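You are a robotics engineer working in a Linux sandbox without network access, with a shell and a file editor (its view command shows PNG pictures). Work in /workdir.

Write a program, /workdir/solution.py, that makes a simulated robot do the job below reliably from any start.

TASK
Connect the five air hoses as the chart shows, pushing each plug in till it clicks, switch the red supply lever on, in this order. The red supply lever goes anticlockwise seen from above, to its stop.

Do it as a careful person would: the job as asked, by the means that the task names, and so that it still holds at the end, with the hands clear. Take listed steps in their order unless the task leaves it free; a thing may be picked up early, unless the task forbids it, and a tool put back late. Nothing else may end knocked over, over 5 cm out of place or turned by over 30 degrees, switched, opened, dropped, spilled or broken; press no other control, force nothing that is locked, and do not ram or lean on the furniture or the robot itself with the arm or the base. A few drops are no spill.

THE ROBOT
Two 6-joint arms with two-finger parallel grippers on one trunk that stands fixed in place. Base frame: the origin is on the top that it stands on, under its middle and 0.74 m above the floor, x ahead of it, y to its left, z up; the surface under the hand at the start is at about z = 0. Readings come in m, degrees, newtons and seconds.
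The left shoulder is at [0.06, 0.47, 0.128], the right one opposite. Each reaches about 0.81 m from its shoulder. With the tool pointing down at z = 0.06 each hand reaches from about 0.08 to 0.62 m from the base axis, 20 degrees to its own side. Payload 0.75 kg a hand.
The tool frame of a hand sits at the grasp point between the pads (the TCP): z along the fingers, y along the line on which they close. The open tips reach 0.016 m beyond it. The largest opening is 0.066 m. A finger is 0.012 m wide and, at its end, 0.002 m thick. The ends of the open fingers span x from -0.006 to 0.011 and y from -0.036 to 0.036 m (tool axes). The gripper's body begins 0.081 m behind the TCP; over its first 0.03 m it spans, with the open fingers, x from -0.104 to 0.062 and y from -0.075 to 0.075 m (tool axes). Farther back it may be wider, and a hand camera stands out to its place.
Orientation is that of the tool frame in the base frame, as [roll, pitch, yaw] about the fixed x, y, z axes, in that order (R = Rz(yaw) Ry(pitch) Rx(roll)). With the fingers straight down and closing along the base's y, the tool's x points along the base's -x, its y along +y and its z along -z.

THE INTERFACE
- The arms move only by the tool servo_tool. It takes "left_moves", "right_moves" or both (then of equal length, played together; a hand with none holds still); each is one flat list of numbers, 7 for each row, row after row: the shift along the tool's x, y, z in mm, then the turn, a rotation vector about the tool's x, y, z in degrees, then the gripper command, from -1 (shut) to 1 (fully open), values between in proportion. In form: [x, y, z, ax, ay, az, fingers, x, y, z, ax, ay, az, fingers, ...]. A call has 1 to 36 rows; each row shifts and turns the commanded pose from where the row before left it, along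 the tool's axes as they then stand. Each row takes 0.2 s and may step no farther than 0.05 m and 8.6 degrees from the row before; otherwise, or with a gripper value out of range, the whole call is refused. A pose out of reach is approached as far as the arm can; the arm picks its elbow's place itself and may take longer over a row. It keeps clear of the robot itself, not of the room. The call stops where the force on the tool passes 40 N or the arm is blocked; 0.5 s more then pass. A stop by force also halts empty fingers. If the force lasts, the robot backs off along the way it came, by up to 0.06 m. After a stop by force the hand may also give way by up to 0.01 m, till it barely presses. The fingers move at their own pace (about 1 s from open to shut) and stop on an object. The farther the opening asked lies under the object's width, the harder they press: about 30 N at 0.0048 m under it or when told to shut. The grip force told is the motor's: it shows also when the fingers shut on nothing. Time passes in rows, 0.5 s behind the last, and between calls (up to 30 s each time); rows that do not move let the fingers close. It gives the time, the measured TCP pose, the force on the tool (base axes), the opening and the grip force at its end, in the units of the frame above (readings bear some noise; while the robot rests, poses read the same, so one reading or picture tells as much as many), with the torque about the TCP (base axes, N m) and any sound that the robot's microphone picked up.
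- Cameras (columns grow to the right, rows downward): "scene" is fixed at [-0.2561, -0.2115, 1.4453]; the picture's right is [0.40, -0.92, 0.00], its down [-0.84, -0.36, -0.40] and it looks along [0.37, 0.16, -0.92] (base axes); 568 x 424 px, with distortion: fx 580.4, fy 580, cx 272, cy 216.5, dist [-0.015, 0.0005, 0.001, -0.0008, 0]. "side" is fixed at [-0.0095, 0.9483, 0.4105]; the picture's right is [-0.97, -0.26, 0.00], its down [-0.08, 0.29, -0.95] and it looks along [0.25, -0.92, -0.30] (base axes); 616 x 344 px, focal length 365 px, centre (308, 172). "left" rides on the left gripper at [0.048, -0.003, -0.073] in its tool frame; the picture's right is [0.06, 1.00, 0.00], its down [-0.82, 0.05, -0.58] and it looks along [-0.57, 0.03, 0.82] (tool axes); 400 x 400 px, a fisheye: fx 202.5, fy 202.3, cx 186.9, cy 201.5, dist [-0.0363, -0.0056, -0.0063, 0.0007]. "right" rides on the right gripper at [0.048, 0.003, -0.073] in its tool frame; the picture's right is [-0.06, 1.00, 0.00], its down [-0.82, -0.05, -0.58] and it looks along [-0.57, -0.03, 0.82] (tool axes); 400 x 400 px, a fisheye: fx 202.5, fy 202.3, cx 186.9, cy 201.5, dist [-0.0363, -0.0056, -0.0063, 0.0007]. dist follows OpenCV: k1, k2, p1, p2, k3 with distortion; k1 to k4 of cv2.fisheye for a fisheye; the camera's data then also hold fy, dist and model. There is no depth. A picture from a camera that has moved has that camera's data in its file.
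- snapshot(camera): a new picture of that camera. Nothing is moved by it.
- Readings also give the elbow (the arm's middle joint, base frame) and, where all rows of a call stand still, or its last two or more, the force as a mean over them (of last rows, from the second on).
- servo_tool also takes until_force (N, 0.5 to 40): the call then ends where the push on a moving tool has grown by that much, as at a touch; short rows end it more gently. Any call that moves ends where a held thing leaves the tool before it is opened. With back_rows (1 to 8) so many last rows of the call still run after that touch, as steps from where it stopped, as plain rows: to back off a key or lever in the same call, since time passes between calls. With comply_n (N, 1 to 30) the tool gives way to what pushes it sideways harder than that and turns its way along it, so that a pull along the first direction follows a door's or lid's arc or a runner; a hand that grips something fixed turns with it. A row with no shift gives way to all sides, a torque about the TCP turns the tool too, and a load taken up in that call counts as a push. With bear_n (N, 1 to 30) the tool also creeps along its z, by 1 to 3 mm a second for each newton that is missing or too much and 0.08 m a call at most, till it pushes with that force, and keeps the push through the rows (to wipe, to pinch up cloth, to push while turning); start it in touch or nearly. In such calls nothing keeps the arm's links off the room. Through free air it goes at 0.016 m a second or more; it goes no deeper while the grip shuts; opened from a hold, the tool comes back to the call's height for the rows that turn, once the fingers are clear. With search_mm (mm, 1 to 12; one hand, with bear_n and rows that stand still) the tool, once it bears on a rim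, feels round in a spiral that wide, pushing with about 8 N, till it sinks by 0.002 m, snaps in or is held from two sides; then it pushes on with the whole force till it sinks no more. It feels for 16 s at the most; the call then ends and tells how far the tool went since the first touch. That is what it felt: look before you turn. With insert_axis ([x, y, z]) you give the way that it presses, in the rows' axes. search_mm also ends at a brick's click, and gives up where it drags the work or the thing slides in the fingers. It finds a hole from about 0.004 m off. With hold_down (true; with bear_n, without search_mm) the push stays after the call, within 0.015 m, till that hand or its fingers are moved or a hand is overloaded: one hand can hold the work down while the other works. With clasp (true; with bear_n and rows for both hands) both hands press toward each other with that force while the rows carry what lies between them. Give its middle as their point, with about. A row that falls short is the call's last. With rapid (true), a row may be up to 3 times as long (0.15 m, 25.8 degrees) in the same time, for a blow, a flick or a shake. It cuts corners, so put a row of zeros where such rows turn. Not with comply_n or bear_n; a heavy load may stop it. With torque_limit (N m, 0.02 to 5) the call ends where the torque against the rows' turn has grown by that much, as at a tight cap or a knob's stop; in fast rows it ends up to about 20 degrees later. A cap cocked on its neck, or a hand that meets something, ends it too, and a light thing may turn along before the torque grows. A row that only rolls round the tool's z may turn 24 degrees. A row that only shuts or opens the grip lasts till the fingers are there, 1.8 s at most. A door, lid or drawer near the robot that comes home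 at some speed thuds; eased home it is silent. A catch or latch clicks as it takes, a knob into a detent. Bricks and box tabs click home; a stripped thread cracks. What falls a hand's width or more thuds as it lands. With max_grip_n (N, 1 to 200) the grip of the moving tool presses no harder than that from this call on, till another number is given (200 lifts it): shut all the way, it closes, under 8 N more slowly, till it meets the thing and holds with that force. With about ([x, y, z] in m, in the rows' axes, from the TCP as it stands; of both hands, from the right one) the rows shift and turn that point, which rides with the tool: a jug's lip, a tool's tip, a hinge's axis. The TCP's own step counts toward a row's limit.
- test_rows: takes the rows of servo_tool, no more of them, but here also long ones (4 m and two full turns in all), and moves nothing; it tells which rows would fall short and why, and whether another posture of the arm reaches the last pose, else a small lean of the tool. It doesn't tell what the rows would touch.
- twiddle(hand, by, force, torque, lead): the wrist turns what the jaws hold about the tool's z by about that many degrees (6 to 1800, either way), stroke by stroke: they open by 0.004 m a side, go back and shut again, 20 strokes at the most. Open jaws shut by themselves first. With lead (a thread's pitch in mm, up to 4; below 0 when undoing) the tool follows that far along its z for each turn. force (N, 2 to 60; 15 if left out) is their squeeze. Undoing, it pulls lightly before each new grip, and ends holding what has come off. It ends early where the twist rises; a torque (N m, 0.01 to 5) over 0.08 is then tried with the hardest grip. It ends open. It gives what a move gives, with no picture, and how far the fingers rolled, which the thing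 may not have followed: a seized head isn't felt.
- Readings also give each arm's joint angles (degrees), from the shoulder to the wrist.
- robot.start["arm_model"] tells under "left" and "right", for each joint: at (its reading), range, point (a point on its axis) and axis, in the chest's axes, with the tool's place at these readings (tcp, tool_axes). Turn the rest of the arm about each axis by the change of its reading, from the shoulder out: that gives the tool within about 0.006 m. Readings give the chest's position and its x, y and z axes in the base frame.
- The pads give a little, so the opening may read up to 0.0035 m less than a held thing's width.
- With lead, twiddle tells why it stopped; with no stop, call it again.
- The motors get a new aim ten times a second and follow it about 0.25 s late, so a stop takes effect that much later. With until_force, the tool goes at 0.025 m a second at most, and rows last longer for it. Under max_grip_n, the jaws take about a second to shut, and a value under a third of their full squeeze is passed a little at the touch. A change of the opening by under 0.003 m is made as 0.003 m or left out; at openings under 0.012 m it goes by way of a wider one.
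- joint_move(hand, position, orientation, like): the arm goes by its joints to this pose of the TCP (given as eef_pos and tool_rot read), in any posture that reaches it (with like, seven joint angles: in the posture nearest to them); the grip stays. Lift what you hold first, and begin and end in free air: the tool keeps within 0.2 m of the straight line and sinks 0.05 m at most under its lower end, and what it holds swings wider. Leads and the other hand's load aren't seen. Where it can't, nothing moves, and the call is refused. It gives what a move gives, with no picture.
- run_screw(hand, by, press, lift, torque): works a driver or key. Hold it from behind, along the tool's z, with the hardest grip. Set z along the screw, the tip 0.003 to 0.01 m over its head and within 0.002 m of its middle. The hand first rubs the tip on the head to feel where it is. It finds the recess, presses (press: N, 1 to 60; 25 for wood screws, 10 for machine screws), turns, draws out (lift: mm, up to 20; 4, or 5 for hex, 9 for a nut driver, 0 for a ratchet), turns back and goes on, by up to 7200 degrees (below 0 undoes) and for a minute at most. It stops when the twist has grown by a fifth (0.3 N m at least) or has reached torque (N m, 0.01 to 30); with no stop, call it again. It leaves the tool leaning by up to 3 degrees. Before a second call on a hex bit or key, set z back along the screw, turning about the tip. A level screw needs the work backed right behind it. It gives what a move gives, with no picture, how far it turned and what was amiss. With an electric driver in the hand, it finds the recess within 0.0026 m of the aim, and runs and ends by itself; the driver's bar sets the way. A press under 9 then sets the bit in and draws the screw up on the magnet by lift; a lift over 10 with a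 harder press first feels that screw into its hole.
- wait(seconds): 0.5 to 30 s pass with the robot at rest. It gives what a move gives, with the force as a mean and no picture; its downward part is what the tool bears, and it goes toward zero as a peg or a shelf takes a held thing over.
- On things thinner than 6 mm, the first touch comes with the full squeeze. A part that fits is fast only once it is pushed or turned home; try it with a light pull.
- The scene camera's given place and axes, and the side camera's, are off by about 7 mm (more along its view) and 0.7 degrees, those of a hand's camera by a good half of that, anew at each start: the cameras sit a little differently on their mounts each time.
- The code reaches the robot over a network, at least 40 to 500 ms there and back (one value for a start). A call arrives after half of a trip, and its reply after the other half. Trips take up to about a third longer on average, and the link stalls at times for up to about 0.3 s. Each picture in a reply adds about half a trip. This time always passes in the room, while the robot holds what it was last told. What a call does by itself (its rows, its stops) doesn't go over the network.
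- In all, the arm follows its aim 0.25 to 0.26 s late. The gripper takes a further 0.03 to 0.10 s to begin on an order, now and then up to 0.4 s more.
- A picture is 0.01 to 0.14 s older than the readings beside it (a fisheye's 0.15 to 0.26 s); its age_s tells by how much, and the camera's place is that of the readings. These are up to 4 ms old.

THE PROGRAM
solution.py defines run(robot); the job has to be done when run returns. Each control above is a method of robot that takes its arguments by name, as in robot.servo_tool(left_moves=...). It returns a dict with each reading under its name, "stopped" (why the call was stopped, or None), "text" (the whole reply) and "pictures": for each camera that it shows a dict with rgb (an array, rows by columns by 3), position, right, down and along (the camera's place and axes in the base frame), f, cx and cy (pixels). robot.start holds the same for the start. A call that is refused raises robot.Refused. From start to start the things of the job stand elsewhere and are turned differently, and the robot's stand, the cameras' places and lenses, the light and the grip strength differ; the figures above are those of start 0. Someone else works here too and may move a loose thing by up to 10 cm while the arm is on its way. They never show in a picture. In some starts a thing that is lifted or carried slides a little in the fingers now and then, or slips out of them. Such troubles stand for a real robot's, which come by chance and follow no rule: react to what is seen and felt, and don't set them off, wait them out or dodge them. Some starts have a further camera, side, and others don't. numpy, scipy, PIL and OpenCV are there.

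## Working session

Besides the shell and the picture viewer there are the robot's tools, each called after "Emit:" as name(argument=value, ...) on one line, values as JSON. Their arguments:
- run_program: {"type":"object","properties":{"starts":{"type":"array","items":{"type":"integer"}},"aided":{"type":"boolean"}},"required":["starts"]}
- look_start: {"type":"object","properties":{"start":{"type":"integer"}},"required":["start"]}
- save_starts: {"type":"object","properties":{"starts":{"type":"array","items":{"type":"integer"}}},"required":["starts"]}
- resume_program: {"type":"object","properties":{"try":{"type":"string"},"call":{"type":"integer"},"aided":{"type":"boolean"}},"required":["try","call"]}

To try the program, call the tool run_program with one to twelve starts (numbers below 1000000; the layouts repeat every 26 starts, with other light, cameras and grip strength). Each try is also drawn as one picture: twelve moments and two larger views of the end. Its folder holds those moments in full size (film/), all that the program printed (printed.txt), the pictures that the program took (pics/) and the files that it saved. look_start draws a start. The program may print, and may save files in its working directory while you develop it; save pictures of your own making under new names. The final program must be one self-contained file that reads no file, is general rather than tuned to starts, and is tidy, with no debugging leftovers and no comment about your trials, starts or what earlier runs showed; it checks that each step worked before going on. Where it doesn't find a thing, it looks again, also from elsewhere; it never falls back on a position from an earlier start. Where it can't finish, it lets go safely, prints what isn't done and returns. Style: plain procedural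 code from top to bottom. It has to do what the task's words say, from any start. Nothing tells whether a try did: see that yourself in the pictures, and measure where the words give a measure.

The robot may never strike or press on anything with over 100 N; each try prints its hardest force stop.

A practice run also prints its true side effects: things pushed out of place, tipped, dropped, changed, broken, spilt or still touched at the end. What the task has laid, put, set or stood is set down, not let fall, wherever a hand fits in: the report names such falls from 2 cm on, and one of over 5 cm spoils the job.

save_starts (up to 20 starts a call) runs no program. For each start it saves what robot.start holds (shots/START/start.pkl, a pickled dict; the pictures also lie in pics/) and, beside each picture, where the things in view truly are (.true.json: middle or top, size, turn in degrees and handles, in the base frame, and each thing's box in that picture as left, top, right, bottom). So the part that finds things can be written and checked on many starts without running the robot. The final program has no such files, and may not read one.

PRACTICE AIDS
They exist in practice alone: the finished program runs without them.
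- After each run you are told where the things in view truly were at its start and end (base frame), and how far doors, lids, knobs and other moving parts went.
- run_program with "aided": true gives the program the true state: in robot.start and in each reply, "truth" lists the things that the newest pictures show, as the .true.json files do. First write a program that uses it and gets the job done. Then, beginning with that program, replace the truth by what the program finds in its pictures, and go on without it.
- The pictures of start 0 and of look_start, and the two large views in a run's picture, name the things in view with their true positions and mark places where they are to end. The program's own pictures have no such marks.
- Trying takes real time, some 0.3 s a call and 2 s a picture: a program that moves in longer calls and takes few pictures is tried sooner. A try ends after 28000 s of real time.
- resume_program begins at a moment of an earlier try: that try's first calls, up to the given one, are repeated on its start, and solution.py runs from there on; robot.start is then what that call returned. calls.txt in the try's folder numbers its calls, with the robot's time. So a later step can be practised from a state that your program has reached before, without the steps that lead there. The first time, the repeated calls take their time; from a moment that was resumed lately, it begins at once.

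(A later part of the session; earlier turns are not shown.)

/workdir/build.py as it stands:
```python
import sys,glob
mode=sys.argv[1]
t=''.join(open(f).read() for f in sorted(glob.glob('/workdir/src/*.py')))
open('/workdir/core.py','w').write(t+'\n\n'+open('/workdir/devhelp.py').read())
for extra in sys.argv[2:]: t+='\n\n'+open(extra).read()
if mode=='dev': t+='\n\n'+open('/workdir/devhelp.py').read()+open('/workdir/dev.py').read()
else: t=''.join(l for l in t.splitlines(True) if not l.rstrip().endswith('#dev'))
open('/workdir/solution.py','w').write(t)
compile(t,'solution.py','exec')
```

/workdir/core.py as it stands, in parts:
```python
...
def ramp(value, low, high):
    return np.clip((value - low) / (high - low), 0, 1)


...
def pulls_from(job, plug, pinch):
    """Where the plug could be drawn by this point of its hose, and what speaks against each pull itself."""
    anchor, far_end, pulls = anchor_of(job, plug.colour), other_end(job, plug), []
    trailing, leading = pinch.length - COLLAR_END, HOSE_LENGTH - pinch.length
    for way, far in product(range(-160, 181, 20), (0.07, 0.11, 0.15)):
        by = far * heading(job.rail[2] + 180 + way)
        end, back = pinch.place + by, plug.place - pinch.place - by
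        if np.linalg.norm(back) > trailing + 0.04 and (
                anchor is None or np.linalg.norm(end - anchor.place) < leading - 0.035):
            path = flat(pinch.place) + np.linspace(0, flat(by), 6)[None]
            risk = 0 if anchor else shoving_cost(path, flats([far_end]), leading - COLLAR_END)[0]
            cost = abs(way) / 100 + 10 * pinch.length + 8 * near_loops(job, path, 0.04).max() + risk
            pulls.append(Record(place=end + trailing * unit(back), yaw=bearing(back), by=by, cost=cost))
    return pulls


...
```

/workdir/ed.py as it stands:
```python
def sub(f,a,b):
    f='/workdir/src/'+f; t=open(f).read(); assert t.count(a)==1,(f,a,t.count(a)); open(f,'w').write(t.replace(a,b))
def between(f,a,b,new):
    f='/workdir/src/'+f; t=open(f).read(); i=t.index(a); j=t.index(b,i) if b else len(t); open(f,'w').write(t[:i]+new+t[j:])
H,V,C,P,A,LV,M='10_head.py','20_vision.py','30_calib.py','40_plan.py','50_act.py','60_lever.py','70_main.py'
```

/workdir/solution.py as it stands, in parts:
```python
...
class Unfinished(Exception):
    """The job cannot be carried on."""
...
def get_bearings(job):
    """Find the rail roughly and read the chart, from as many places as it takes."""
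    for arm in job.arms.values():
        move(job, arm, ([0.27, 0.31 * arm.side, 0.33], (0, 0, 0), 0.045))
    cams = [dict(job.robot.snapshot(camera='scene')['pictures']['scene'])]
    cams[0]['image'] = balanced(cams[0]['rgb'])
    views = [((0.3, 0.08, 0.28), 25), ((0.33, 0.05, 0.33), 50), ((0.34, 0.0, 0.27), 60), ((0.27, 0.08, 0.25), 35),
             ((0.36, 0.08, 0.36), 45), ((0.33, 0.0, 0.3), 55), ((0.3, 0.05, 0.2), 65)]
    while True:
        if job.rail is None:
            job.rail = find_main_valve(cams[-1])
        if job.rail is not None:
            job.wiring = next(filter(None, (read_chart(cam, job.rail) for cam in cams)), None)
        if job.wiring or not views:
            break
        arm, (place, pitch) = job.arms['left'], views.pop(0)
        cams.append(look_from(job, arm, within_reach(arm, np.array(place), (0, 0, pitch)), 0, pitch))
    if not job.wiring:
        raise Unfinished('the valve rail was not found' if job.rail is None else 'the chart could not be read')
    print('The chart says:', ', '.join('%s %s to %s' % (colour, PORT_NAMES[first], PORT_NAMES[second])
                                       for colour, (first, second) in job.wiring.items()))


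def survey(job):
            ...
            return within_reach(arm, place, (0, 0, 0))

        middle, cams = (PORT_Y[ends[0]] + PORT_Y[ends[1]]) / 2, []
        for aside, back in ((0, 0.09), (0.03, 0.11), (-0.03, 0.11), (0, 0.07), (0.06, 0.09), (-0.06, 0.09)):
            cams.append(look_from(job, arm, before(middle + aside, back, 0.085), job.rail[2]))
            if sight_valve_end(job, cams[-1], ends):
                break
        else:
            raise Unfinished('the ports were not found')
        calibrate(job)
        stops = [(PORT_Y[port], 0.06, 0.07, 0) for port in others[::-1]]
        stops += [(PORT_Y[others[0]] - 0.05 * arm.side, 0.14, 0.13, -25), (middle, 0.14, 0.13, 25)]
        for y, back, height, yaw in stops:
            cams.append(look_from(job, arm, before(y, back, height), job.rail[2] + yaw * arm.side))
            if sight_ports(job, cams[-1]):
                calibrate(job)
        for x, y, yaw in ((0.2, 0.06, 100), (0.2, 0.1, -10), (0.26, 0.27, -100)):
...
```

```bash
cd /workdir && sed -n 300,560p src/50_act.py; cat src/60_lever.py src/70_main.py
```

```text
    arm, angles = grasp.arm, grasp.angles
    above, arm.opening = grasp.place - way_down(angles) * 0.05, FULL_OPENING
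    if room_for_hand(job, above, angles, FULL_OPENING) < 0.012:
        above = within_reach(arm, np.r_[grasp.place[:2], 0.125], angles)
    travel(job, arm, above, angles)
    offset = hose_offset(job, snapshot(job, arm), grasp.plug)
    print('   hose', None if offset is None else mm(offset), hose_offset.note)  #dev
    if (offset is None or room_for_hand(job, grasp.place + offset, angles, grasp.opening) < 0.002
            or not pinch_hose(job, grasp, grasp.place + offset)):
        return False
    legs = [(arm.place + share * pull + height * UP, angles, 0.01)
            for share, height in ((0.05, 0.02), (0.2, 0.032), (0.85, 0.032), (1, 0.008))]
    drawn = move(job, arm, *legs, rest=1, until_force=30)
    let_go(job, arm)
    return drawn


# ---------------------------------------------------------------- seating a plug

def seating_angles(job, held, port):
    """The tool's angles that put the held plug along the port, or None where the hand cannot stand so."""
    yaw, pitch = job.rail[2] - held.numbers[3], held.numbers[4]
    for spare in (0.02, 0.012, 0.003):
        lean = seating_lean(job, held.arm, port, pitch, spare)
        if lean is not None and -16 < pitch < 32:
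            return np.array([yaw, lean, pitch])
    return None


def find_mouth(job, cam, port):
    """The middle of the port's mouth, corrected across the line of sight by the picture."""
    expected = port_place(job.rail, port)
    for place, _, _ in find_bores(cam, job.rail, expected, 0.007, 0.007)[:1]:
        sight = unit(place - cam['position'])
        return cam['position'] + sight * (sight @ (expected - cam['position']))
    return None


def likely_offset(misses):
    """Where to aim, from the mouth as it is seen, given where the stem has already met the port's face."""
    spots = plane_grid(np.zeros(3), [0, 1, 0], [0, 0, 1], (-0.004, 0.0041), (-0.004, 0.0041), 0.0005).reshape(-1, 3)
    odds = 1 / (1 + (spots[:, 1] / 0.0017) ** 2 + (spots[:, 2] / 0.0024) ** 2) ** 3
    for miss in misses:
        odds *= 1 - 0.9 * np.exp(-(np.linalg.norm((spots - miss)[:, 1:], axis=1) / 0.0014) ** 4)
    return spots[((np.linalg.norm(spots[:, None] - spots, axis=2) < 0.0012) @ odds).argmax()]


def pushing_pose(job, held, depth, force, tilt):
    """Where to send the tool so that the stem's tip stands at this depth in the port and pushes with this force.

    The joints are springs, so they are commanded as far beyond as the force bends them.
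    """
    arm, axis, axes = held.arm, heading(job.rail[2]), tool_axes(held.angles + [0, 0, tilt])
    tip = axes @ tip_in_tool(held)
    q = inverse(arm, held.aim + depth * axis - tip + held.lead, axes, arm.q)
    torques = forward(arm, q)[2].T @ np.r_[force * axis, np.cross(tip, force * axis)]
    place, axes, _ = forward(arm, q + torques / JOINT_STIFFNESS)
    return place, tool_angles(axes, held.angles)


def steer(job, held, depth, thrusts=((0, 0),), step=0.045):
    """Send the stem's tip to this depth, with these pairs of force and tilt in turn.

    Leaves in held.tip where it has got to: its depth, and how far it is left of the aim and above it.
    Before the port the hand makes up for how far it trails; in the bore it follows the plug instead.
    """
    arm, rail_axes = held.arm, attitude(job.rail[2])
    through = move(job, arm, *[(*pushing_pose(job, held, depth, *thrust), step) for thrust in thrusts], rest=1)
    held.tip = (stem_tip(held) - held.aim) @ rail_axes
    error, in_free_air = np.clip(held.tip - [depth, 0, 0], -0.004, 0.004), depth < -0.002 or not holding(arm)
    if in_free_air or held.tip[0] < 0.003:
        held.lead = held.lead - rail_axes @ (error * [0.5 * in_free_air, 0.5, 0.5])
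    else:
        held.aim = held.aim + rail_axes @ (error * [0, 0.3, 0.3])
    print('   press %.1f %d' % (depth * 1000, max(thrusts)[0] + 0.0), mm(held.tip), mm(held.lead), held.arm.force, mm(held.arm.width), 'SNAP' * ('snap' in job.heard), 'ROCK' * (len(thrusts) > 4))  #dev
    return through and holding(arm)


def line_up(job, held):
    """Bring the stem onto the port's axis a little before it, coming from behind as it will go on."""
    return all(steer(job, held, depth, step=0.006) for depth in (-0.04, -0.032, -0.026, -0.022, -0.019))


def creep_up(job, held):
    """Close in on the port's face in short steps, and once more if the stem arrives off the axis."""
    for again in range(3):
        if again and not steer(job, held, -0.022, step=0.006):
            return False
        if not all(steer(job, held, depth) for depth in np.arange(-0.0155, -0.002, 0.0025)):
            return False
        if np.linalg.norm(held.tip[1:]) < 0.001:
            break
    return True


def feel_in(job, held):
    """Push the stem in, harder only as long as it gives way. Tells whether it is in the bore."""
    for depth, force, reached in ((-0.0005, 0, -1), (0.002, 0, -1), (0.004, 2, -1), (0.005, 4, 0.0015),
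                                  (0.006, 8, 0.003), (0.008, 13, 0.0055)):
        if not steer(job, held, depth, [(force, 0)]) or held.tip[0] < reached:
            return False
    return True


def push_home(job, held):
    """Push in short thrusts, each harder than the last, until the plug clicks. Ends with the force eased off."""
    steady = min(23, STEADY_TORQUE / lever_arm(job, held.arm, held.port))
    rocking = [(steady, tilt) for tilt in (0, 1.5, 3, 1.5, 0, -1.5, -3, -1.5, 0)]
    for thrusts in ([(18, 0)] * 2, [(23, 0)] * 2, rocking, [(28, 0)] * 2, [(32, 0)] * 2):
        if 'snap' not in job.heard and holding(held.arm) and 0.004 < held.tip[0] < PORT_DEPTH + 0.004:
            steer(job, held, min(held.tip[0] + 0.003, PORT_DEPTH), thrusts + [(13, 0)])
    if 'snap' in job.heard:
        held.clicked = True
        steer(job, held, held.tip[0] + 0.002, [(16, 0)])
    steer(job, held, held.tip[0] - 0.002, step=0.02)


def withdraw(job, held):
    """Draw out a plug that will not click, as a hose may be caught before it. Tells whether it has come out.

    Where that has not helped twice, the plug is left in, to be taken afresh.
    """
    if job.misses.count((held.arm.hand, held.port)) > 1 or not holding(held.arm):
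        return False
    print('   WITHDRAW')  #dev
    return steer(job, held, -0.01, step=0.004) and steer(job, held, -0.04, step=0.01)


def seat(job, held, port):
    """Put the held plug into the port. Tells whether it went in; held.clicked tells whether it is home."""
    arm, mouth, misses = held.arm, port_place(job.rail, port), []
    held.port, held.aim, held.lead = port, mouth, np.array([0.002, 0.0, 0.002])
    held.angles, job.heard = seating_angles(job, held, port), ''
    if held.angles is None or not carry(job, held, mouth - 0.08 * heading(job.rail[2]), held.angles):
        return False
    for _ in range(7):
        if not line_up(job, held):
            break
        cam = snapshot(job, arm)
        seen = see_held_plug(arm, cam, held)
        print('   held', seen, held.note, mm(held.numbers[:3]), held.numbers[3:].round(1), check_truth(job, held))  #dev
        angles = seating_angles(job, held, port)
        if not seen or angles is None:
            break
        change, held.angles = np.abs(angles - held.angles).max(), angles
        if change > 6:
            continue
        found = find_mouth(job, cam, port)
        print('   mouth', None if found is None else mm(found - port_place(job.rail, port)), mm(likely_offset(misses)))  #dev
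        mouth = mouth if found is None else found
        held.aim = mouth + attitude(job.rail[2]) @ likely_offset(misses)
        if not creep_up(job, held):
            break
        if not feel_in(job, held):
            misses.append((stem_tip(held) - mouth) @ attitude(job.rail[2]))
            continue
        push_home(job, held)
        if held.clicked or held.tip[0] > 0.008:
            return held.clicked or not withdraw(job, held)
    move(job, arm, (tool_pose(arm)[0] - 0.04 * heading(job.rail[2]), held.angles, 0.01), rest=1)
    return False


# ---------------------------------------------------------------- checking a connection

def inspect(job, held):
    """How far this plug stands out of its port, seen from just above it; None where the port is empty."""
    arm, angles = held.arm, (job.rail[2], 0, 0)
    park(job, other_arm(job, arm))
    arm.opening = FULL_OPENING
    for aside in (0.0, 0.025, -0.025):
        place = from_rail(job.rail, [PORT_X, PORT_Y[held.port] + aside, 0.115])
        travel(job, arm, within_reach(arm, place, angles), angles)
        out = standing_out(job, snapshot(job, arm), held.port)
        print('   inspect', held.port, None if out is None else mm(out), standing_out.note)  #dev
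        if out is not None:
            return out
    return None


def push_again(job, held, out):
    """Take a plug afresh that stands out of its port by so much, and push it home. Tells whether one was there."""
    arm, depth, there = held.arm, max(PORT_DEPTH - out, 0.005), True
    held.numbers = np.array([GRIP_X - 0.002, 0, 0.008, 0, 10, 0])
    held.angles, job.heard = seating_angles(job, held, held.port), ''
    place = held.aim + (depth - 0.016) * heading(job.rail[2]) - tool_axes(held.angles) @ tip_in_tool(held)
    if arm.adrift:
        regain_command(job, arm)
    arm.opening = 0.028
    if travel(job, arm, place + 0.05 * UP, held.angles) and descend(job, arm, place, held.angles):
        for short in (0.012, 0.009, 0.006, 0.003, 0.0):
            steer(job, held, depth - short)
        set_fingers(job, arm, 0.0)
        print('   again', mm(arm.width))  #dev
        there = holding(arm)
        if there and steer(job, held, depth + 0.002, [(8, 0)]):
            push_home(job, held)
    let_go(job, arm)
    return there


def secure(job, port):
    """See that the plug in this port is home, pushing it again where it is not. Strike it off where it has come out."""
    held = job.seated[port]
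    out = inspect(job, held)
    for _ in range(3):
        if out is not None and (out > 0.0022 or not held.clicked):
            out = inspect(job, held) if push_again(job, held, out) else None
    if out is None:
        print('The', job.seated.pop(port).colour, 'hose has come out of', PORT_NAMES[port])
    return out is not None and out < (0.003 if held.clicked else 0.0015)


# ---------------------------------------------------------------- making a move

def firmly_held(held):
    return abs(held.numbers[0] - GRIP_X) < 0.007 and held.numbers[2] < 0.0175


def make_move(job, move):
    """Pick the plug and seat it, or bring it to where it can be taken better."""
    grasp, arm, plug = move.grasp, move.grasp.arm, move.plug
    failure = (plug.colour, grasp.plug.place, grasp.angles)
    print('%.0f' % job.reply['time'], arm.hand, plug.colour, plug.place[:2].round(3), grasp.angles.round(), grasp.opening, 'grasp %.1f cost %.1f' % (grasp.cost, move.cost), '->', PORT_NAMES[move.port] if move.kind == 'seat' else (move.spot.place[:2].round(3), round(move.spot.yaw)) if move.kind == 'shift' else ('TUG', grasp.place[:2].round(3), move.pull[:2].round(2)), 'PINNED' * bool(pinned_length(job, plug)))  #dev
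    park(job, other_arm(job, arm))
    if move.kind != 'seat':
        job.shifts.append(plug.colour)
    if move.kind == 'tug':
        if not tug(job, grasp, move.pull):
            job.failures.append(failure)
        return
    held = pick(job, grasp)
    if held is None:
        job.failures.append(failure)
        let_go(job, arm)
    elif move.kind == 'shift':
        lay_down(job, held, [move.spot])
    elif not see_held_plug(arm, snapshot(job, arm), held):
        print('   not seen', held.note)  #dev
        job.failures.append(failure)
        lay_down(job, held, [])
    elif (firmly_held(held) or len(job.misses) > 3) and seat(job, held, move.port):
        let_go(job, arm)
        held.grasp, job.seated[move.port] = None, held
        if held.clicked or secure(job, move.port):
            print('The', plug.colour, 'hose has clicked into', PORT_NAMES[move.port])
    else:
        print('   NOT SEATED', mm(held.numbers[:3]))  #dev
        job.misses.append((arm.hand, move.port))
        lay_down(job, held, resting_places(job, plug, [plug.colour]))
    if held and held.caught:
        job.snags.append((plug.colour, plug.place))


# ---------------------------------------------------------------- the lever

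LEVER_ANGLES = (0, 0, 25)


def lever_angle(job, cam):
    """How far the lever stands anticlockwise from OFF, or None where it is not seen."""
    red = colour_maps(cam['image'], 3)['red']
    handle = plane_grid([0, 0, LEVER_Z + 0.003], [1, 0, 0], [0, 1, 0],
                        (0.018, LEVER_LENGTH - 0.002), (-0.004, 0.0045), 0.001)
    angles = np.arange(-15, 106)
    handles = [from_rail(job.rail, handle @ attitude(angle - 90).T) for angle in angles]
    cover = np.array([sample(cam, red, points).mean() for points in handles])
    return angles[cover > 0.85 * cover.max()].mean() if cover.max() > 0.5 else None


def look_at_lever(job, arm):
    arm.opening = FULL_OPENING
    for back, aside in ((0.0, 0.0), (0.02, 0.02), (0.02, -0.03)):
        place, angles = from_rail(job.rail, [-0.03 - back, aside - 0.012, CRUISE_Z]), (job.rail[2], 0, 0)
        travel(job, arm, within_reach(arm, place, angles), angles)
        angle = lever_angle(job, snapshot(job, arm))
        if angle is not None:
            return angle
    raise Unfinished('the supply lever was not found')


def switch_on(job):
    """Push the lever round with the shut fingers until it is felt and seen to stand at its stop."""
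    arm = job.arms['left']
    angles = np.array([job.rail[2], 0, 0]) + LEVER_ANGLES

    def behind(angle, gap, height=0.0):
        """The fingertips beside the handle as it stands at this angle."""
        tip = from_rail(job.rail, attitude(angle - 90) @ [0.033, -0.011 - gap, LEVER_Z + 0.001 + height])
        return tip - tool_axes(angles) @ [0.0025, 0, 0.010]

    park(job, other_arm(job, arm))
    angle = look_at_lever(job, arm)
    for _ in range(3):
        arm.opening = 0.0
        travel(job, arm, behind(angle, 0.010, 0.04), angles)
        move(job, arm, (behind(angle, 0.010, 0.02), angles, 0.008), rest=2)
        lead = np.clip(behind(angle, 0.010, 0.02) - tool_pose(arm)[0], -0.008, 0.008) * UP
        move(job, arm, (behind(angle, 0.010) + lead, angles, 0.008), rest=2)
        print('   lever', angle, mm(tool_pose(arm)[0] - behind(angle, 0.010)))  #dev
        strokes = [(now, 0.003) for now in np.arange(angle, 90, 15)]
        strokes += [(90, past) for past in np.arange(0.005, 0.031, 0.005)]
        for now, past in strokes:
            before = tool_pose(arm)[0]
            through = move(job, arm, (behind(now, -past) + lead, angles, 0.004), rest=1)
            lead += np.clip(behind(now, -past) - tool_pose(arm)[0], -0.002, 0.002) * UP
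            print('   ', now, past, mm(tool_pose(arm)[0] - before), arm.force, job.reply.get('heard'))  #dev
            if not through or past > 0.018 and (tool_pose(arm)[0] - before) @ heading(job.rail[2] + 90) < 0.0008:
                break
        move(job, arm, (behind(90, 0.008) + lead, angles, 0.008), (behind(90, 0.008, 0.05), angles, 0.015))
        angle = look_at_lever(job, arm)
        print('   lever now', angle)  #dev
        if angle > 86:
            return
    raise Unfinished('the supply lever is not at its stop')


# ---------------------------------------------------------------- the job

def connect_hoses(job):
    job.servers = [[arm for arm in job.arms.values() if seating_lean(job, arm, port, 10) is not None]
                   for port in range(len(PORT_Y))]
    last, idle, firm = job.arms['right'], 0, []
    for _ in range(60):
        look_round(job, last)
        move = next_move(job)
        if move:
            make_move(job, move)
            last, idle = move.grasp.arm, 0
        else:
            idle += 1
        if job.popped or idle == 2 or len(job.seated) == len(PORT_Y):
            firm, job.popped = [port for port in sorted(job.seated) if secure(job, port)], False
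        if len(job.seated) == len(PORT_Y) or idle == 3:
            break
        if job.reply['time'] > (3600): break  #dev
    checked = firm if len(job.seated) == len(PORT_Y) else job.seated
    missing = ['%s hose to %s' % (colour, PORT_NAMES[port]) for colour in COLOURS for port in job.wiring[colour]
               if port not in checked]
    if missing:
        raise Unfinished('not connected: ' + ', '.join(missing) + '; the supply lever is left off')


def run(robot):
    job = Record(robot=robot, arms={hand: make_arm(robot.start, hand) for hand in HANDS}, heard='', popped=False,
                 rail=None, wiring=None, views=[], marks=[], seated={}, plugs=[],
                 phantoms=[], failures=[], misses=[], shifts=[], snags=[])
    take_readings(job, robot.start)
    try:
        get_bearings(job)
        survey(job)
        connect_hoses(job)
        switch_on(job)
        print('All five hoses are connected and the supply is on.')
    except Unfinished as reason:
        print('Not done:', reason)
    for arm in job.arms.values():
        park(job, arm)
```

```bash
cd /workdir && python3 summ.py 029_start237 | cut -c1-220; grep -n "look" runs/029_start237/dev.txt | cut -c1-260 | head -30
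```

```text
== 029_start237

#49 R blue .26 -.11 -83 . 10 .4 9.9 -> .08 -.23 101
blu>bla #69 L red .29 .12 -84 12 10 6.1 14.4 -> .05 .25 -98 w16.5/16.5
blu>bla k4 #93 L green .20 .29 115 . 10 .2 10.9 -> S1 h107(10) P(23,16!)
blu>bla k4 #151 L green .27 -.02 -41 . 10 .4 6.2 -> P1 h165(10) P(18,16!)
blu>bla k4 #194 L black .22 -.03 -121 . 10 1.2 11.9 -> .14 -.03 49
blu>bla k7 #230 R yellow .19 -.05 -59 . 10 .1 7.6 -> .05 -.15 -63
blu>bla k6 #263 R yellow .05 -.15 -66 . 10 .2 9.4 -> M14 h277(10) P(18,17!)
blu>bla k7 #318 L yellow .09 .2 78 . 10 .2 8.2 -> S2 h332(10) P(18,15!)
blu>bla k4 #361 L red .05 .24 -99 . 10 2.6 10.7 -> .14 .05 -71
blu>bla k4 #383 R red .14 .05 -74 . . .7 4.7 -> CA h397(0) P(23,16!)
blu>bla red>bla #423 R red .1 .05 109 . . .4 .4 -> M4 h437(-0) P(23,16!)
blu>bla k5 #471 L black .14 -.02 -125 . 10 .7 11.9 -> .11 .13 90
blu>bla k4 #491 R blue .10 -.16 -48 . 10 1.0 14.8 -> 'TUG' .14 -.22 -.15 -.  off[1.71.-0.]0.8015860319137573 pinch2.5
#509 R black .11 -.21 -89 . . .6 .6 -> CB h523(-4) P(4,1) h539(-6) P(4,1) h555(-6) P(4,0) h571(-6) P(4,0) h587(-6) P(23r,17!)
#614 R black .10 -.05 120 . 20 .9 .9 -> M2 h628(20) P(18,18!)
#653 R blue .22 -.37 149 . 10 .2 20.6 -> .2 -.31 -66 <short>
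k5 #679 R blue -.08 -.14 160 . 10 .0 8.6 -> .14 .05 99 <short>
k5 #696 R blue -.08 -.14 -18 . 10 1.8 12.5 -> .2 .01 90
bla>blu #716 L blue .19 .00 82 . 10 .1 15.1 -> P2 h730(11) P(18,15!)
#755 R blue .15 -.17 -95 . . 1.7 1.7 -> M1 h769(0) <b> P(23,16!).......... | lever now 93.5 | All five hoses are connected and the supply is on.
25:  look 3 blu(0.26,-0.11,98) yel(0.20,-0.05,-58) bla(0.22,-0.03,58) gre(0.28,-0.04,-89) gre(0.25,0.31,97) yel(0.11,0.28,94) bla(0.11,-0.35,-91) red(0.29,0.12,-79) red(0.25,0.47,96) blu(0.31,-0.46,-88) 
33:  look 3 yel(0.20,-0.05,-56) bla(0.22,-0.03,60) gre(0.28,-0.04,-89) blu(0.08,-0.23,110) gre(0.25,0.31,96) yel(0.11,0.28,94) bla(0.11,-0.35,-92) red(0.29,0.12,-84) red(0.25,0.47,97) blu(0.32,-0.46,-26) {('black', 'blue')}
42:  look 4 bla(0.22,-0.03,59) yel(0.20,-0.05,-57) gre(0.28,-0.04,-88) gre(0.21,0.30,112) red(0.05,0.25,-100) yel(0.11,0.28,95) bla(0.11,-0.35,-92) blu(0.08,-0.23,87) blu(0.32,-0.46,-32) red(0.27,0.51,-121) {('black', 'blue')}
91:  look 4 bla(0.22,-0.03,59) yel(0.20,-0.05,-55) gre(0.28,-0.02,-43) red(0.05,0.25,-103) yel(0.11,0.28,94) bla(0.11,-0.35,-92) blu(0.08,-0.23,93) blu(0.32,-0.46,-35) red(0.27,0.51,-120) {('black', 'blue')}
125:  look 4 bla(0.22,-0.03,59) yel(0.20,-0.05,-58) red(0.05,0.25,-100) yel(0.11,0.28,95) bla(0.11,-0.35,-94) blu(0.08,-0.23,90) blu(0.32,-0.47,-29) red(0.27,0.51,-121) {('black', 'blue')}
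137:  look 7 yel(0.20,-0.05,-57) bla(0.14,-0.02,52) yel(0.11,0.28,96) blu(0.32,-0.46,-29) red(0.05,0.25,-95) bla(0.11,-0.35,-95) blu(0.08,-0.23,110) red(0.27,0.51,-124)? {('black', 'blue')}
148:  look 6 bla(0.14,-0.02,52) yel(0.05,-0.15,-59) yel(0.10,0.18,71) blu(0.08,-0.23,111) red(0.05,0.25,-93) bla(0.11,-0.35,-93) red(0.26,0.51,38) blu(0.32,-0.46,143) {('black', 'blue')}
185:  look 7 bla(0.14,-0.02,52) blu(0.08,-0.23,112) blu(0.32,-0.46,-28) yel(0.09,0.20,82) red(0.05,0.25,-93) bla(0.11,-0.35,-97) red(0.26,0.51,37) {('black', 'blue')}
219:  look 4 bla(0.14,-0.02,52) red(0.05,0.25,-101) bla(0.11,-0.35,-95) blu(0.08,-0.23,96) blu(0.32,-0.47,-26) red(0.27,0.51,-119) {('black', 'blue')}
228:  look 4 bla(0.14,-0.02,54) red(0.14,0.05,-75) red(0.18,0.39,74) bla(0.11,-0.35,-97) blu(0.08,-0.23,110) blu(0.32,-0.47,-30) {('black', 'blue')}
262:  look 3 bla(0.14,-0.02,52) blu(0.08,-0.23,113) red(0.10,0.06,107) bla(0.11,-0.35,-95) blu(0.32,-0.46,-26) {('black', 'blue'), ('black', 'red')}
298:  look 5 bla(0.14,-0.02,53) blu(0.08,-0.23,114) bla(0.11,-0.35,-93) blu(0.32,-0.46,142) {('black', 'blue')}
307:  look 4 bla(0.11,0.13,89) blu(0.10,-0.16,129) bla(0.12,-0.21,-86) blu(0.31,-0.45,-44) {('black', 'blue')}
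315:  look 3 bla(0.11,-0.22,-85) blu(0.23,-0.38,-29) bla(0.11,0.13,91) blu(-0.04,-0.17,133) 
422:  look 3 bla(0.10,-0.06,111) blu(0.22,-0.38,-31) blu(-0.04,-0.16,132) 
455:  look 3 blu(0.22,-0.38,-31) blu(-0.04,-0.16,134) 
465:  look 5 blu(0.20,-0.31,-60) blu(-0.09,-0.15,162) 
478:  look 5 blu(0.20,-0.31,-59) blu(-0.09,-0.15,162) 
486:  look 3 blu(0.24,-0.33,-64) blu(0.20,0.01,82) {('blue', 'black')}
519:  look 3 blu(0.15,-0.18,-89) 
```

```bash
cd /workdir && python3 - <<'E'
from ed import *
sub(P,"""            cost = abs(way) / 100 + 10 * pinch.length""","""            risk += 16 * ramp(-(plug.place + by)[0], -0.04, 0.06) * (by[0] < 0)
            cost = abs(way) / 100 + 10 * pinch.length""")
E
sed -n 335,360p src/10_head.py; sed -n 1,195p src/20_vision.py
```

```text
                                np.linalg.norm(angles - arm.angles) / 7.5, 1e-6)))
        for t in np.arange(1, count + 1) / count:
            at, axes = arm.place + (place - arm.place) * t, tool_axes(arm.angles + (angles - arm.angles) * t)
            q = inverse(arm, at, axes, q)
            true, read = forward(arm, q), forward(arm, q - arm.errors[:6])
            poses += steps_between(poses[-1], (at + read[0] - true[0], read[1] @ true[1].T @ axes), 0.049, 8.5)
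        arm.place, arm.angles = place, angles
    return play(job, arm, poses[1:] + poses[-1:] * rest, **options)


def set_fingers(job, arm, opening):
    arm.opening = opening
    play(job, arm, [arm.command])


def regain_command(job, arm):
    """Rows are relative, and a stop leaves their origin unknown: in free air, set it anew."""
    place, axes = arm.command
    try:
        take_readings(job, job.robot.joint_move(
            hand=arm.hand, position=place.tolist(), like=list(job.reply[arm.hand + '_joint angles']),
            orientation=Rotation.from_matrix(axes).as_euler('xyz', degrees=True).tolist()))
        arm.adrift = bool(job.reply['stopped'])
    except job.robot.Refused as refusal:
        print('The', arm.hand, 'arm could not be set anew:', refusal)


# ---------------------------------------------------------------- seeing

def balanced(rgb):
    """The picture divided by the colour of the grey bench, which fills most of it."""
    pixels = rgb[::3, ::3].reshape(-1, 3).astype(np.float32)
    top = pixels.max(1)
    grey = pixels[(top - pixels.min(1) < 0.22 * top) & (top > 0.55 * np.percentile(top, 88))]
    return rgb.astype(np.float32) / np.median(grey if len(grey) else pixels + 1, 0)


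def colour_maps(image, reach):
    """For each hose colour, how much of every pixel has it. Black is told from what lies within reach px."""
    hue, saturation, value = cv2.split(cv2.cvtColor(cv2.GaussianBlur(image, (0, 0), 0.5), cv2.COLOR_RGB2HSV))
    strength = saturation * value / (value + 0.1)
    maps = {name: np.clip((strength / full - 0.15) / 0.7, 0, 1) * (np.abs(wrapped(hue - tint)) < 24)
            * np.clip((value - 0.25) / 0.15, 0, 1) for name, (tint, full) in TINTS.items()}
    size = 2 * int(reach) + 1
    around = cv2.morphologyEx(cv2.GaussianBlur(np.minimum(value, 1.1), (0, 0), 1.5), cv2.MORPH_CLOSE,
                              cv2.getStructuringElement(cv2.MORPH_ELLIPSE, (size, size)))
    maps['black'] = (np.clip((0.68 - value / np.sqrt(np.maximum(around, 0.05))) / 0.26, 0, 1) * (around > 0.45)
                     * np.clip((0.4 - strength) / 0.12, 0, 1))
    return maps


def peaks(score, least, apart):
    """Places of the local maxima of a map, the highest first."""
    found, score = [], score.copy()
    while len(found) < 12:
        _, top, _, (column, row) = cv2.minMaxLoc(score)
        if top < least:
            break
        found.append((row, column))
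        cv2.circle(score, (column, row), int(apart), -1.0, -1)
    return found


def plane_grid(origin, first, second, first_span, second_span, step):
    a, b = np.meshgrid(np.arange(*first_span, step), np.arange(*second_span, step), indexing='ij')
    return origin + a[..., None] * np.asarray(first) + b[..., None] * np.asarray(second)


def bench_grid(height, step):
    return plane_grid([*BENCH_CORNER, height], [1, 0, 0], [0, 1, 0], (0, 0.8), (0, 1.4), step)


def find_main_valve(cam):
    """A rough rail pose (x, y, heading) from the big blue block, or None."""
    low, high = np.array(MAIN_VALVE)
    grid = bench_grid(high[2] - 0.012, 0.002)
    blue = (sample(cam, colour_maps(cam['image'], 3)['blue'], grid) > 0.5).astype(np.uint8)
    blue = cv2.morphologyEx(cv2.morphologyEx(blue, cv2.MORPH_OPEN, np.ones((5, 5))), cv2.MORPH_CLOSE, np.ones((9, 9)))
    count, labels, stats, _ = cv2.connectedComponentsWithStats(blue)
    if count < 2:
        return None
    points = grid[labels == 1 + stats[1:, 4].argmax()][:, :2]
    middle, sides, angle = cv2.minAreaRect(points.astype(np.float32))
    yaw = (angle + (90 if sides[0] > sides[1] else 0) + 90) % 180 - 90
    if not 0.85 < max(sides) / (high[1] - low[1]) < 1.35 or not 0.04 < min(sides) < 0.13:
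        return None
    return np.r_[middle - (attitude(yaw) @ (low + high) / 2)[:2], yaw]


def read_chart(cam, rail):
    """Which two ports each colour joins on the chart, or None where the picture does not tell.

    The chart draws the ports as a row of dots, spaced like those on the rail, with a wire hanging from each.
    """
    step, axes = 0.00125, attitude(rail[2], 0, CHART_SLOPE)
    foot = from_rail(rail, [CHART_FOOT_X, 0, 0])
    grid = plane_grid(foot, -axes[:, 0], -axes[:, 1], (-0.38, -0.04), (-0.2, 0.6), step)
    sheet = sample(cam, cam['image'], grid)
    paper = cv2.blur(cv2.morphologyEx(cv2.blur(sheet, (3, 3)), cv2.MORPH_CLOSE, np.ones((15, 15))), (15, 15))
    inks = colour_maps(sheet / (paper + 0.01), 7)
    upright = np.tile(np.float32([-1.5] + [0] * 5 + [1] * 3 + [0] * 5 + [-1.5]), (11, 1)) / 33
    wires = np.array([cv2.dilate(cv2.filter2D(inks[colour], -1, upright), np.ones((3, 3))) for colour in COLOURS])
    wires[-1] = np.minimum(wires[-1], 0.4) - wires[:-1].max(0)
    any_wire, fits = np.sqrt(np.clip(wires.max(0), 0, 1)), []
    for scale, slant in product(np.arange(0.5, 0.72, 0.008), np.arange(-0.12, 0.121, 0.02)):
        dots = np.round(np.outer(PORT_Y[0] - np.array(PORT_Y), [slant, 1]) * scale / step).astype(int) + [40, 0]
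        score = sum(any_wire[row:row + len(grid) - 80, column:column + 310] for row, column in dots)
        fits.append((score.max(), dots + np.unravel_index(score.argmax(), score.shape)))
    rows, columns = max(fits, key=lambda fit: fit[0])[1].T
    seen = wires[:, rows, columns]
    wiring = {colour: tuple(np.flatnonzero(seen.argmax(0) == i).tolist()) for i, colour in enumerate(COLOURS)}
    read_chart.note = (seen.max(0).min(), np.sort(seen, 0)[-2].max(), rows[0], columns[0], columns[-1] - columns[0], rows[-1] - rows[0])  #dev
    return wiring if seen.max(0).min() > 0.08 and all(len(ports) == 2 for ports in wiring.values()) else None


def find_bores(cam, rail, around, sideways, upright):
    """Dark bores in blue collars on the ports' plane near a point: (place, pixel, score), best first."""
    step, edge = 0.0004, 16
    spans = [(-half - edge * step, half + (edge + 0.5) * step) for half in (upright, sideways)]
    grid = plane_grid(around, [0, 0, 1], heading(rail[2] + 90), *spans, step)
    face = sample(cam, cam['image'], grid)
    radius = (np.hypot(*np.mgrid[-edge:edge + 1, -edge:edge + 1]) * step).astype(np.float32)
    pattern, within = np.clip((radius - 0.0023) / 0.0014, 0, 1), (radius < 0.006).astype(np.float32)
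    blueness = face[..., 2] - face[..., 0]
    score = sum(np.nan_to_num(cv2.matchTemplate(layer, pattern, cv2.TM_CCOEFF_NORMED, mask=within), 0, 0, 0, 0)
                for layer in (blueness, face[..., 2])) / 2
    collar = cv2.matchTemplate(blueness, pattern * within / (pattern * within).sum(), cv2.TM_CCORR)
    score = (score * (collar > 0.15)).astype(np.float32)
    found = []
    for row, column in peaks(score, 0.58, 0.012 / step):
        window = np.s_[max(row - 3, 0):row + 4, max(column - 3, 0):column + 4]
        weight = np.maximum(score[window] - 0.85 * score[row, column], 0)[..., None]
        place = (grid[edge:-edge, edge:-edge][window] * weight).sum((0, 1)) / weight.sum()
        found.append((place, project(cam, place), score[row, column]))
    return found


def learn_fingers(arm, cams):
    """The open fingers are what stays dark in all pictures; their corners locate the camera."""
    light = np.percentile([cv2.GaussianBlur(cam['image'].max(2), (0, 0), 0.6) for cam in cams], 85, axis=0)
    light = light.astype(np.float32)
    arm.fingers = cv2.dilate((light < 0.6).astype(np.uint8), np.ones((5, 5))) > 0
    on_tool = placed_camera(arm, cams[0], np.zeros(3), np.eye(3), np.zeros(12))
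    arm.corner_pixels = []
    for side, (u, v) in zip((-1, 1), project(on_tool, FINGER_CORNERS).astype(int)):
        patch = cv2.resize(light[v - 28:v + 28, u - 28:u + 28], None, fx=4, fy=4)
        dark = patch < (np.percentile(patch, 4) + np.percentile(patch, 70)) / 2
        labels = cv2.connectedComponents(cv2.morphologyEx(dark.astype(np.uint8), cv2.MORPH_OPEN, np.ones((3, 3))))[1]
        rows, columns = np.nonzero(labels == 1 + np.bincount(labels[-1], minlength=2)[1:].argmax())
        corner = (rows + 0.8 * side * columns).argmin()
        arm.corner_pixels.append((np.array([columns[corner], rows[corner]]) + 0.5) / 4 - 0.5 + [u - 28, v - 28])


def free_view(job, cam):
    """Which pixels can show the open bench: not the fingers, the rail, seated plugs or the robot."""
    hidden = job.arms[cam['hand']].fingers.astype(np.uint8)
    hidden[:4] = hidden[:, :4] = hidden[:, -4:] = 1
    solids = [from_rail(job.rail, corners(((low[0], y, low[2]), (high[0], min(y + 0.05, high[1]), high[2]))))
              for low, high in RAIL_BOXES for y in np.arange(low[1], high[1], 0.05)]
    seated_plug = corners(((-0.032, -0.012, -0.01), (0, 0.012, 0.01))) @ attitude(job.rail[2]).T
    solids += [port_place(job.rail, port) + seated_plug for port in job.seated]
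    for (x, y), radius, top in robot_posts(job):
        solids.append(np.vstack([ring(z, radius)[:, [1, 2, 0]] for z in (0, top)]) + [x, y, 0])
    for solid in solids:
        if (unit(solid - cam['position']) @ cam['along']).min() > 0.1:
            cv2.fillConvexPoly(hidden, np.round(outline(cam, solid)).astype(np.int32), 1)
    return (hidden == 0).astype(np.float32)


def robot_posts(job):
    """The robot's own feet as upright cylinders: (middle, radius, top)."""
    posts = [((0.0, 0.0), 0.040, 0.035), ((0.0, 0.0), 0.028, 0.09), ((-0.015, 0.0), 0.02, 0.3)]
    for arm in job.arms.values():
        posts += [(arm.shoulder[:2], 0.100, 0.012), (arm.shoulder[:2], 0.065, 0.16),
                  (arm.shoulder[:2] - [0.08, 0], 0.065, 0.09)]
    return posts


def plug_edges(cam, place, axes):
    """Points on the edges of a plug that the camera sees, their normals in the picture, and which edge has which."""
    eye = (cam['position'] - place) @ axes
    rear, front = ring(-BODY_HALF, BODY_RADIUS, 6), ring(BODY_HALF, BODY_RADIUS, 6)
    facing = ring(0, 1, 6, 30) @ eye > 0.866 * BODY_RADIUS
    lines = [(rear[i], front[i]) for i in range(6) if facing[i] or facing[i - 1]]
    lines += [(front[i], front[(i + 1) % 6]) for i in range(6) if facing[i]]
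    lines += [(rear[i], rear[(i + 1) % 6]) for i in range(6) if facing[i] or eye[0] < -BODY_HALF]
    on_body = len(lines)

    def rim(x, radius, angle):
        return ring(x, radius, 1, bearing(eye[1:]) + angle)[0]

    lines += [(rim(-BODY_HALF, 0.0045, a), rim(COLLAR_END, 0.004, a)) for a in (-95, 95)]
    lines += [(rim(-BODY_HALF, 0.0045, a), rim(-BODY_HALF, 0.0045, a + 45)) for a in (-45, 0)]
    lines += [(rim(COLLAR_END, 0.0027, -40), rim(COLLAR_END, 0.0027, 40))]
    on_collar = len(lines)
    lines += [(rim(BODY_HALF, STEM_RADIUS, a), rim(STEM_TIP - 0.001, STEM_RADIUS, a)) for a in (-90, 90)]
    lines += [(rim(STEM_TIP, 0.0026, -35), rim(STEM_TIP, 0.0026, 35))]
    counts = [int(np.linalg.norm(b - a) / 0.0015) + 2 for a, b in lines]
    points = np.vstack([a + (b - a) * np.linspace(0.12, 0.88, count)[:, None] for (a, b), count in zip(lines, counts)])
    ways, edge = np.repeat([unit(b - a) for a, b in lines], counts, 0), np.repeat(range(len(lines)), counts)
    pixels = project(cam, place + points @ axes.T)
    collar = np.vstack([ring(-BODY_HALF, COLLAR_RADIUS), ring(COLLAR_END, COLLAR_RADIUS), ring(-0.03, 0.002)])
    clear_of_collar, clear_of_body = (outside(outline(cam, place + solid @ axes.T), pixels) > 1.5
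                                      for solid in (collar, np.vstack([rear, front])))
    shown = np.where(edge < on_body, clear_of_collar, (edge < on_collar) | clear_of_body)
    if 'free' in cam:
        shown &= sample(cam, cam['free'], place + points[None] @ axes.T)[0] > 0.5
    along = unit(project(cam, place + (points + 0.001 * ways) @ axes.T) - pixels)
    return points[shown], along[shown, ::-1] * [1, -1], (edge[shown] == np.unique(edge[shown])[:, None]) * 1.0


def edge_score(image, pixels, normals, members, reach):
    """How well edges of the picture run through these pixels, for each set of them."""
    first, second = (cv2.remap(image, (pixels + side * reach * normals).astype(np.float32), None, cv2.INTER_LINEAR)
                     for side in (-1, 1))
    counts = members.sum(1)
    contrast = np.linalg.norm(members @ (first - second), axis=-1) / counts
    return np.sqrt(contrast + 0.02) @ np.sqrt(counts) / np.sqrt(counts).sum()
```

```bash
cd /workdir && python3 - <<'E'
from ed import *
sub(C,"""        raise Unfinished('the valve rail was not found' if job.rail is None else 'the chart could not be read')""",
"""        reason = 'the valve rail was not found' if job.rail is None else 'the chart could not be read'
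        raise Unfinished('all hoses and the supply lever, as ' + reason)""")
sub(C,"raise Unfinished('the ports were not found')","raise Unfinished('all hoses and the supply lever, as the ports were not found')")
sub(LV,"raise Unfinished('the supply lever was not found')","raise Unfinished('the supply lever, which was not found')")
sub(LV,"raise Unfinished('the supply lever is not at its stop')","raise Unfinished('the supply lever, which is not at its stop')")
sub(M,"raise Unfinished('not connected: ' + ', '.join(missing) + '; the supply lever is left off')","raise Unfinished(', '.join(missing) + '; the supply lever is left off')")
E
python3 build.py final && cp -r src src_030 && wc solution.py && awk 'length>120' solution.py; grep -n "dev\b\|\.note\|truth\|open(\|pickle" solution.py; python3 -m pyflakes solution.py 2>&1 | head; python3 - <<'E'
import ast,re
t=open('/workdir/solution.py').read()
tree=ast.parse(t)
names=[n.name for n in tree.body if isinstance(n,(ast.FunctionDef,ast.ClassDef))]
for n in tree.body:
    if isinstance(n,ast.Assign):
        for tg in n.targets:
            names+= [e.id for e in ast.walk(tg) if isinstance(e,ast.Name)]
for n in names:
    if len(re.findall(r'\b'+n+r'\b',t))<2: print('unused',n)
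# unused args / locals
for f in ast.walk(tree):
    if isinstance(f,ast.FunctionDef):
        loads={e.id for e in ast.walk(f) if isinstance(e,ast.Name) and isinstance(e.ctx,ast.Load)}
        for a in f.args.args:
            if a.arg not in loads: print('arg',f.name,a.arg)
        for e in ast.walk(f):
            if isinstance(e,ast.Name) and isinstance(e.ctx,ast.Store) and e.id not in loads and e.id!='_': print('local',f.name,e.id)
# record fields never read
kw={k.arg for c in ast.walk(tree) if isinstance(c,ast.Call) and getattr(c.func,'id','')=='Record' for k in c.keywords if k.arg}
at={e.attr for e in ast.walk(tree) if isinstance(e,ast.Attribute) and isinstance(e.ctx,ast.Load)}
st={e.attr for e in ast.walk(tree) if isinstance(e,ast.Attribute) and isinstance(e.ctx,ast.Store)}
print('fields never read',(kw|st)-at); print('read never set', [a for a in at-kw-st if re.search(r'\b(arm|job|held|plug|grasp|move|point|spot)\.'+a+r'\b',t)])
E
```

```text
  2069  13359 105027 solution.py
python3.13: No module named pyflakes
fields never read set()
read never set []
```

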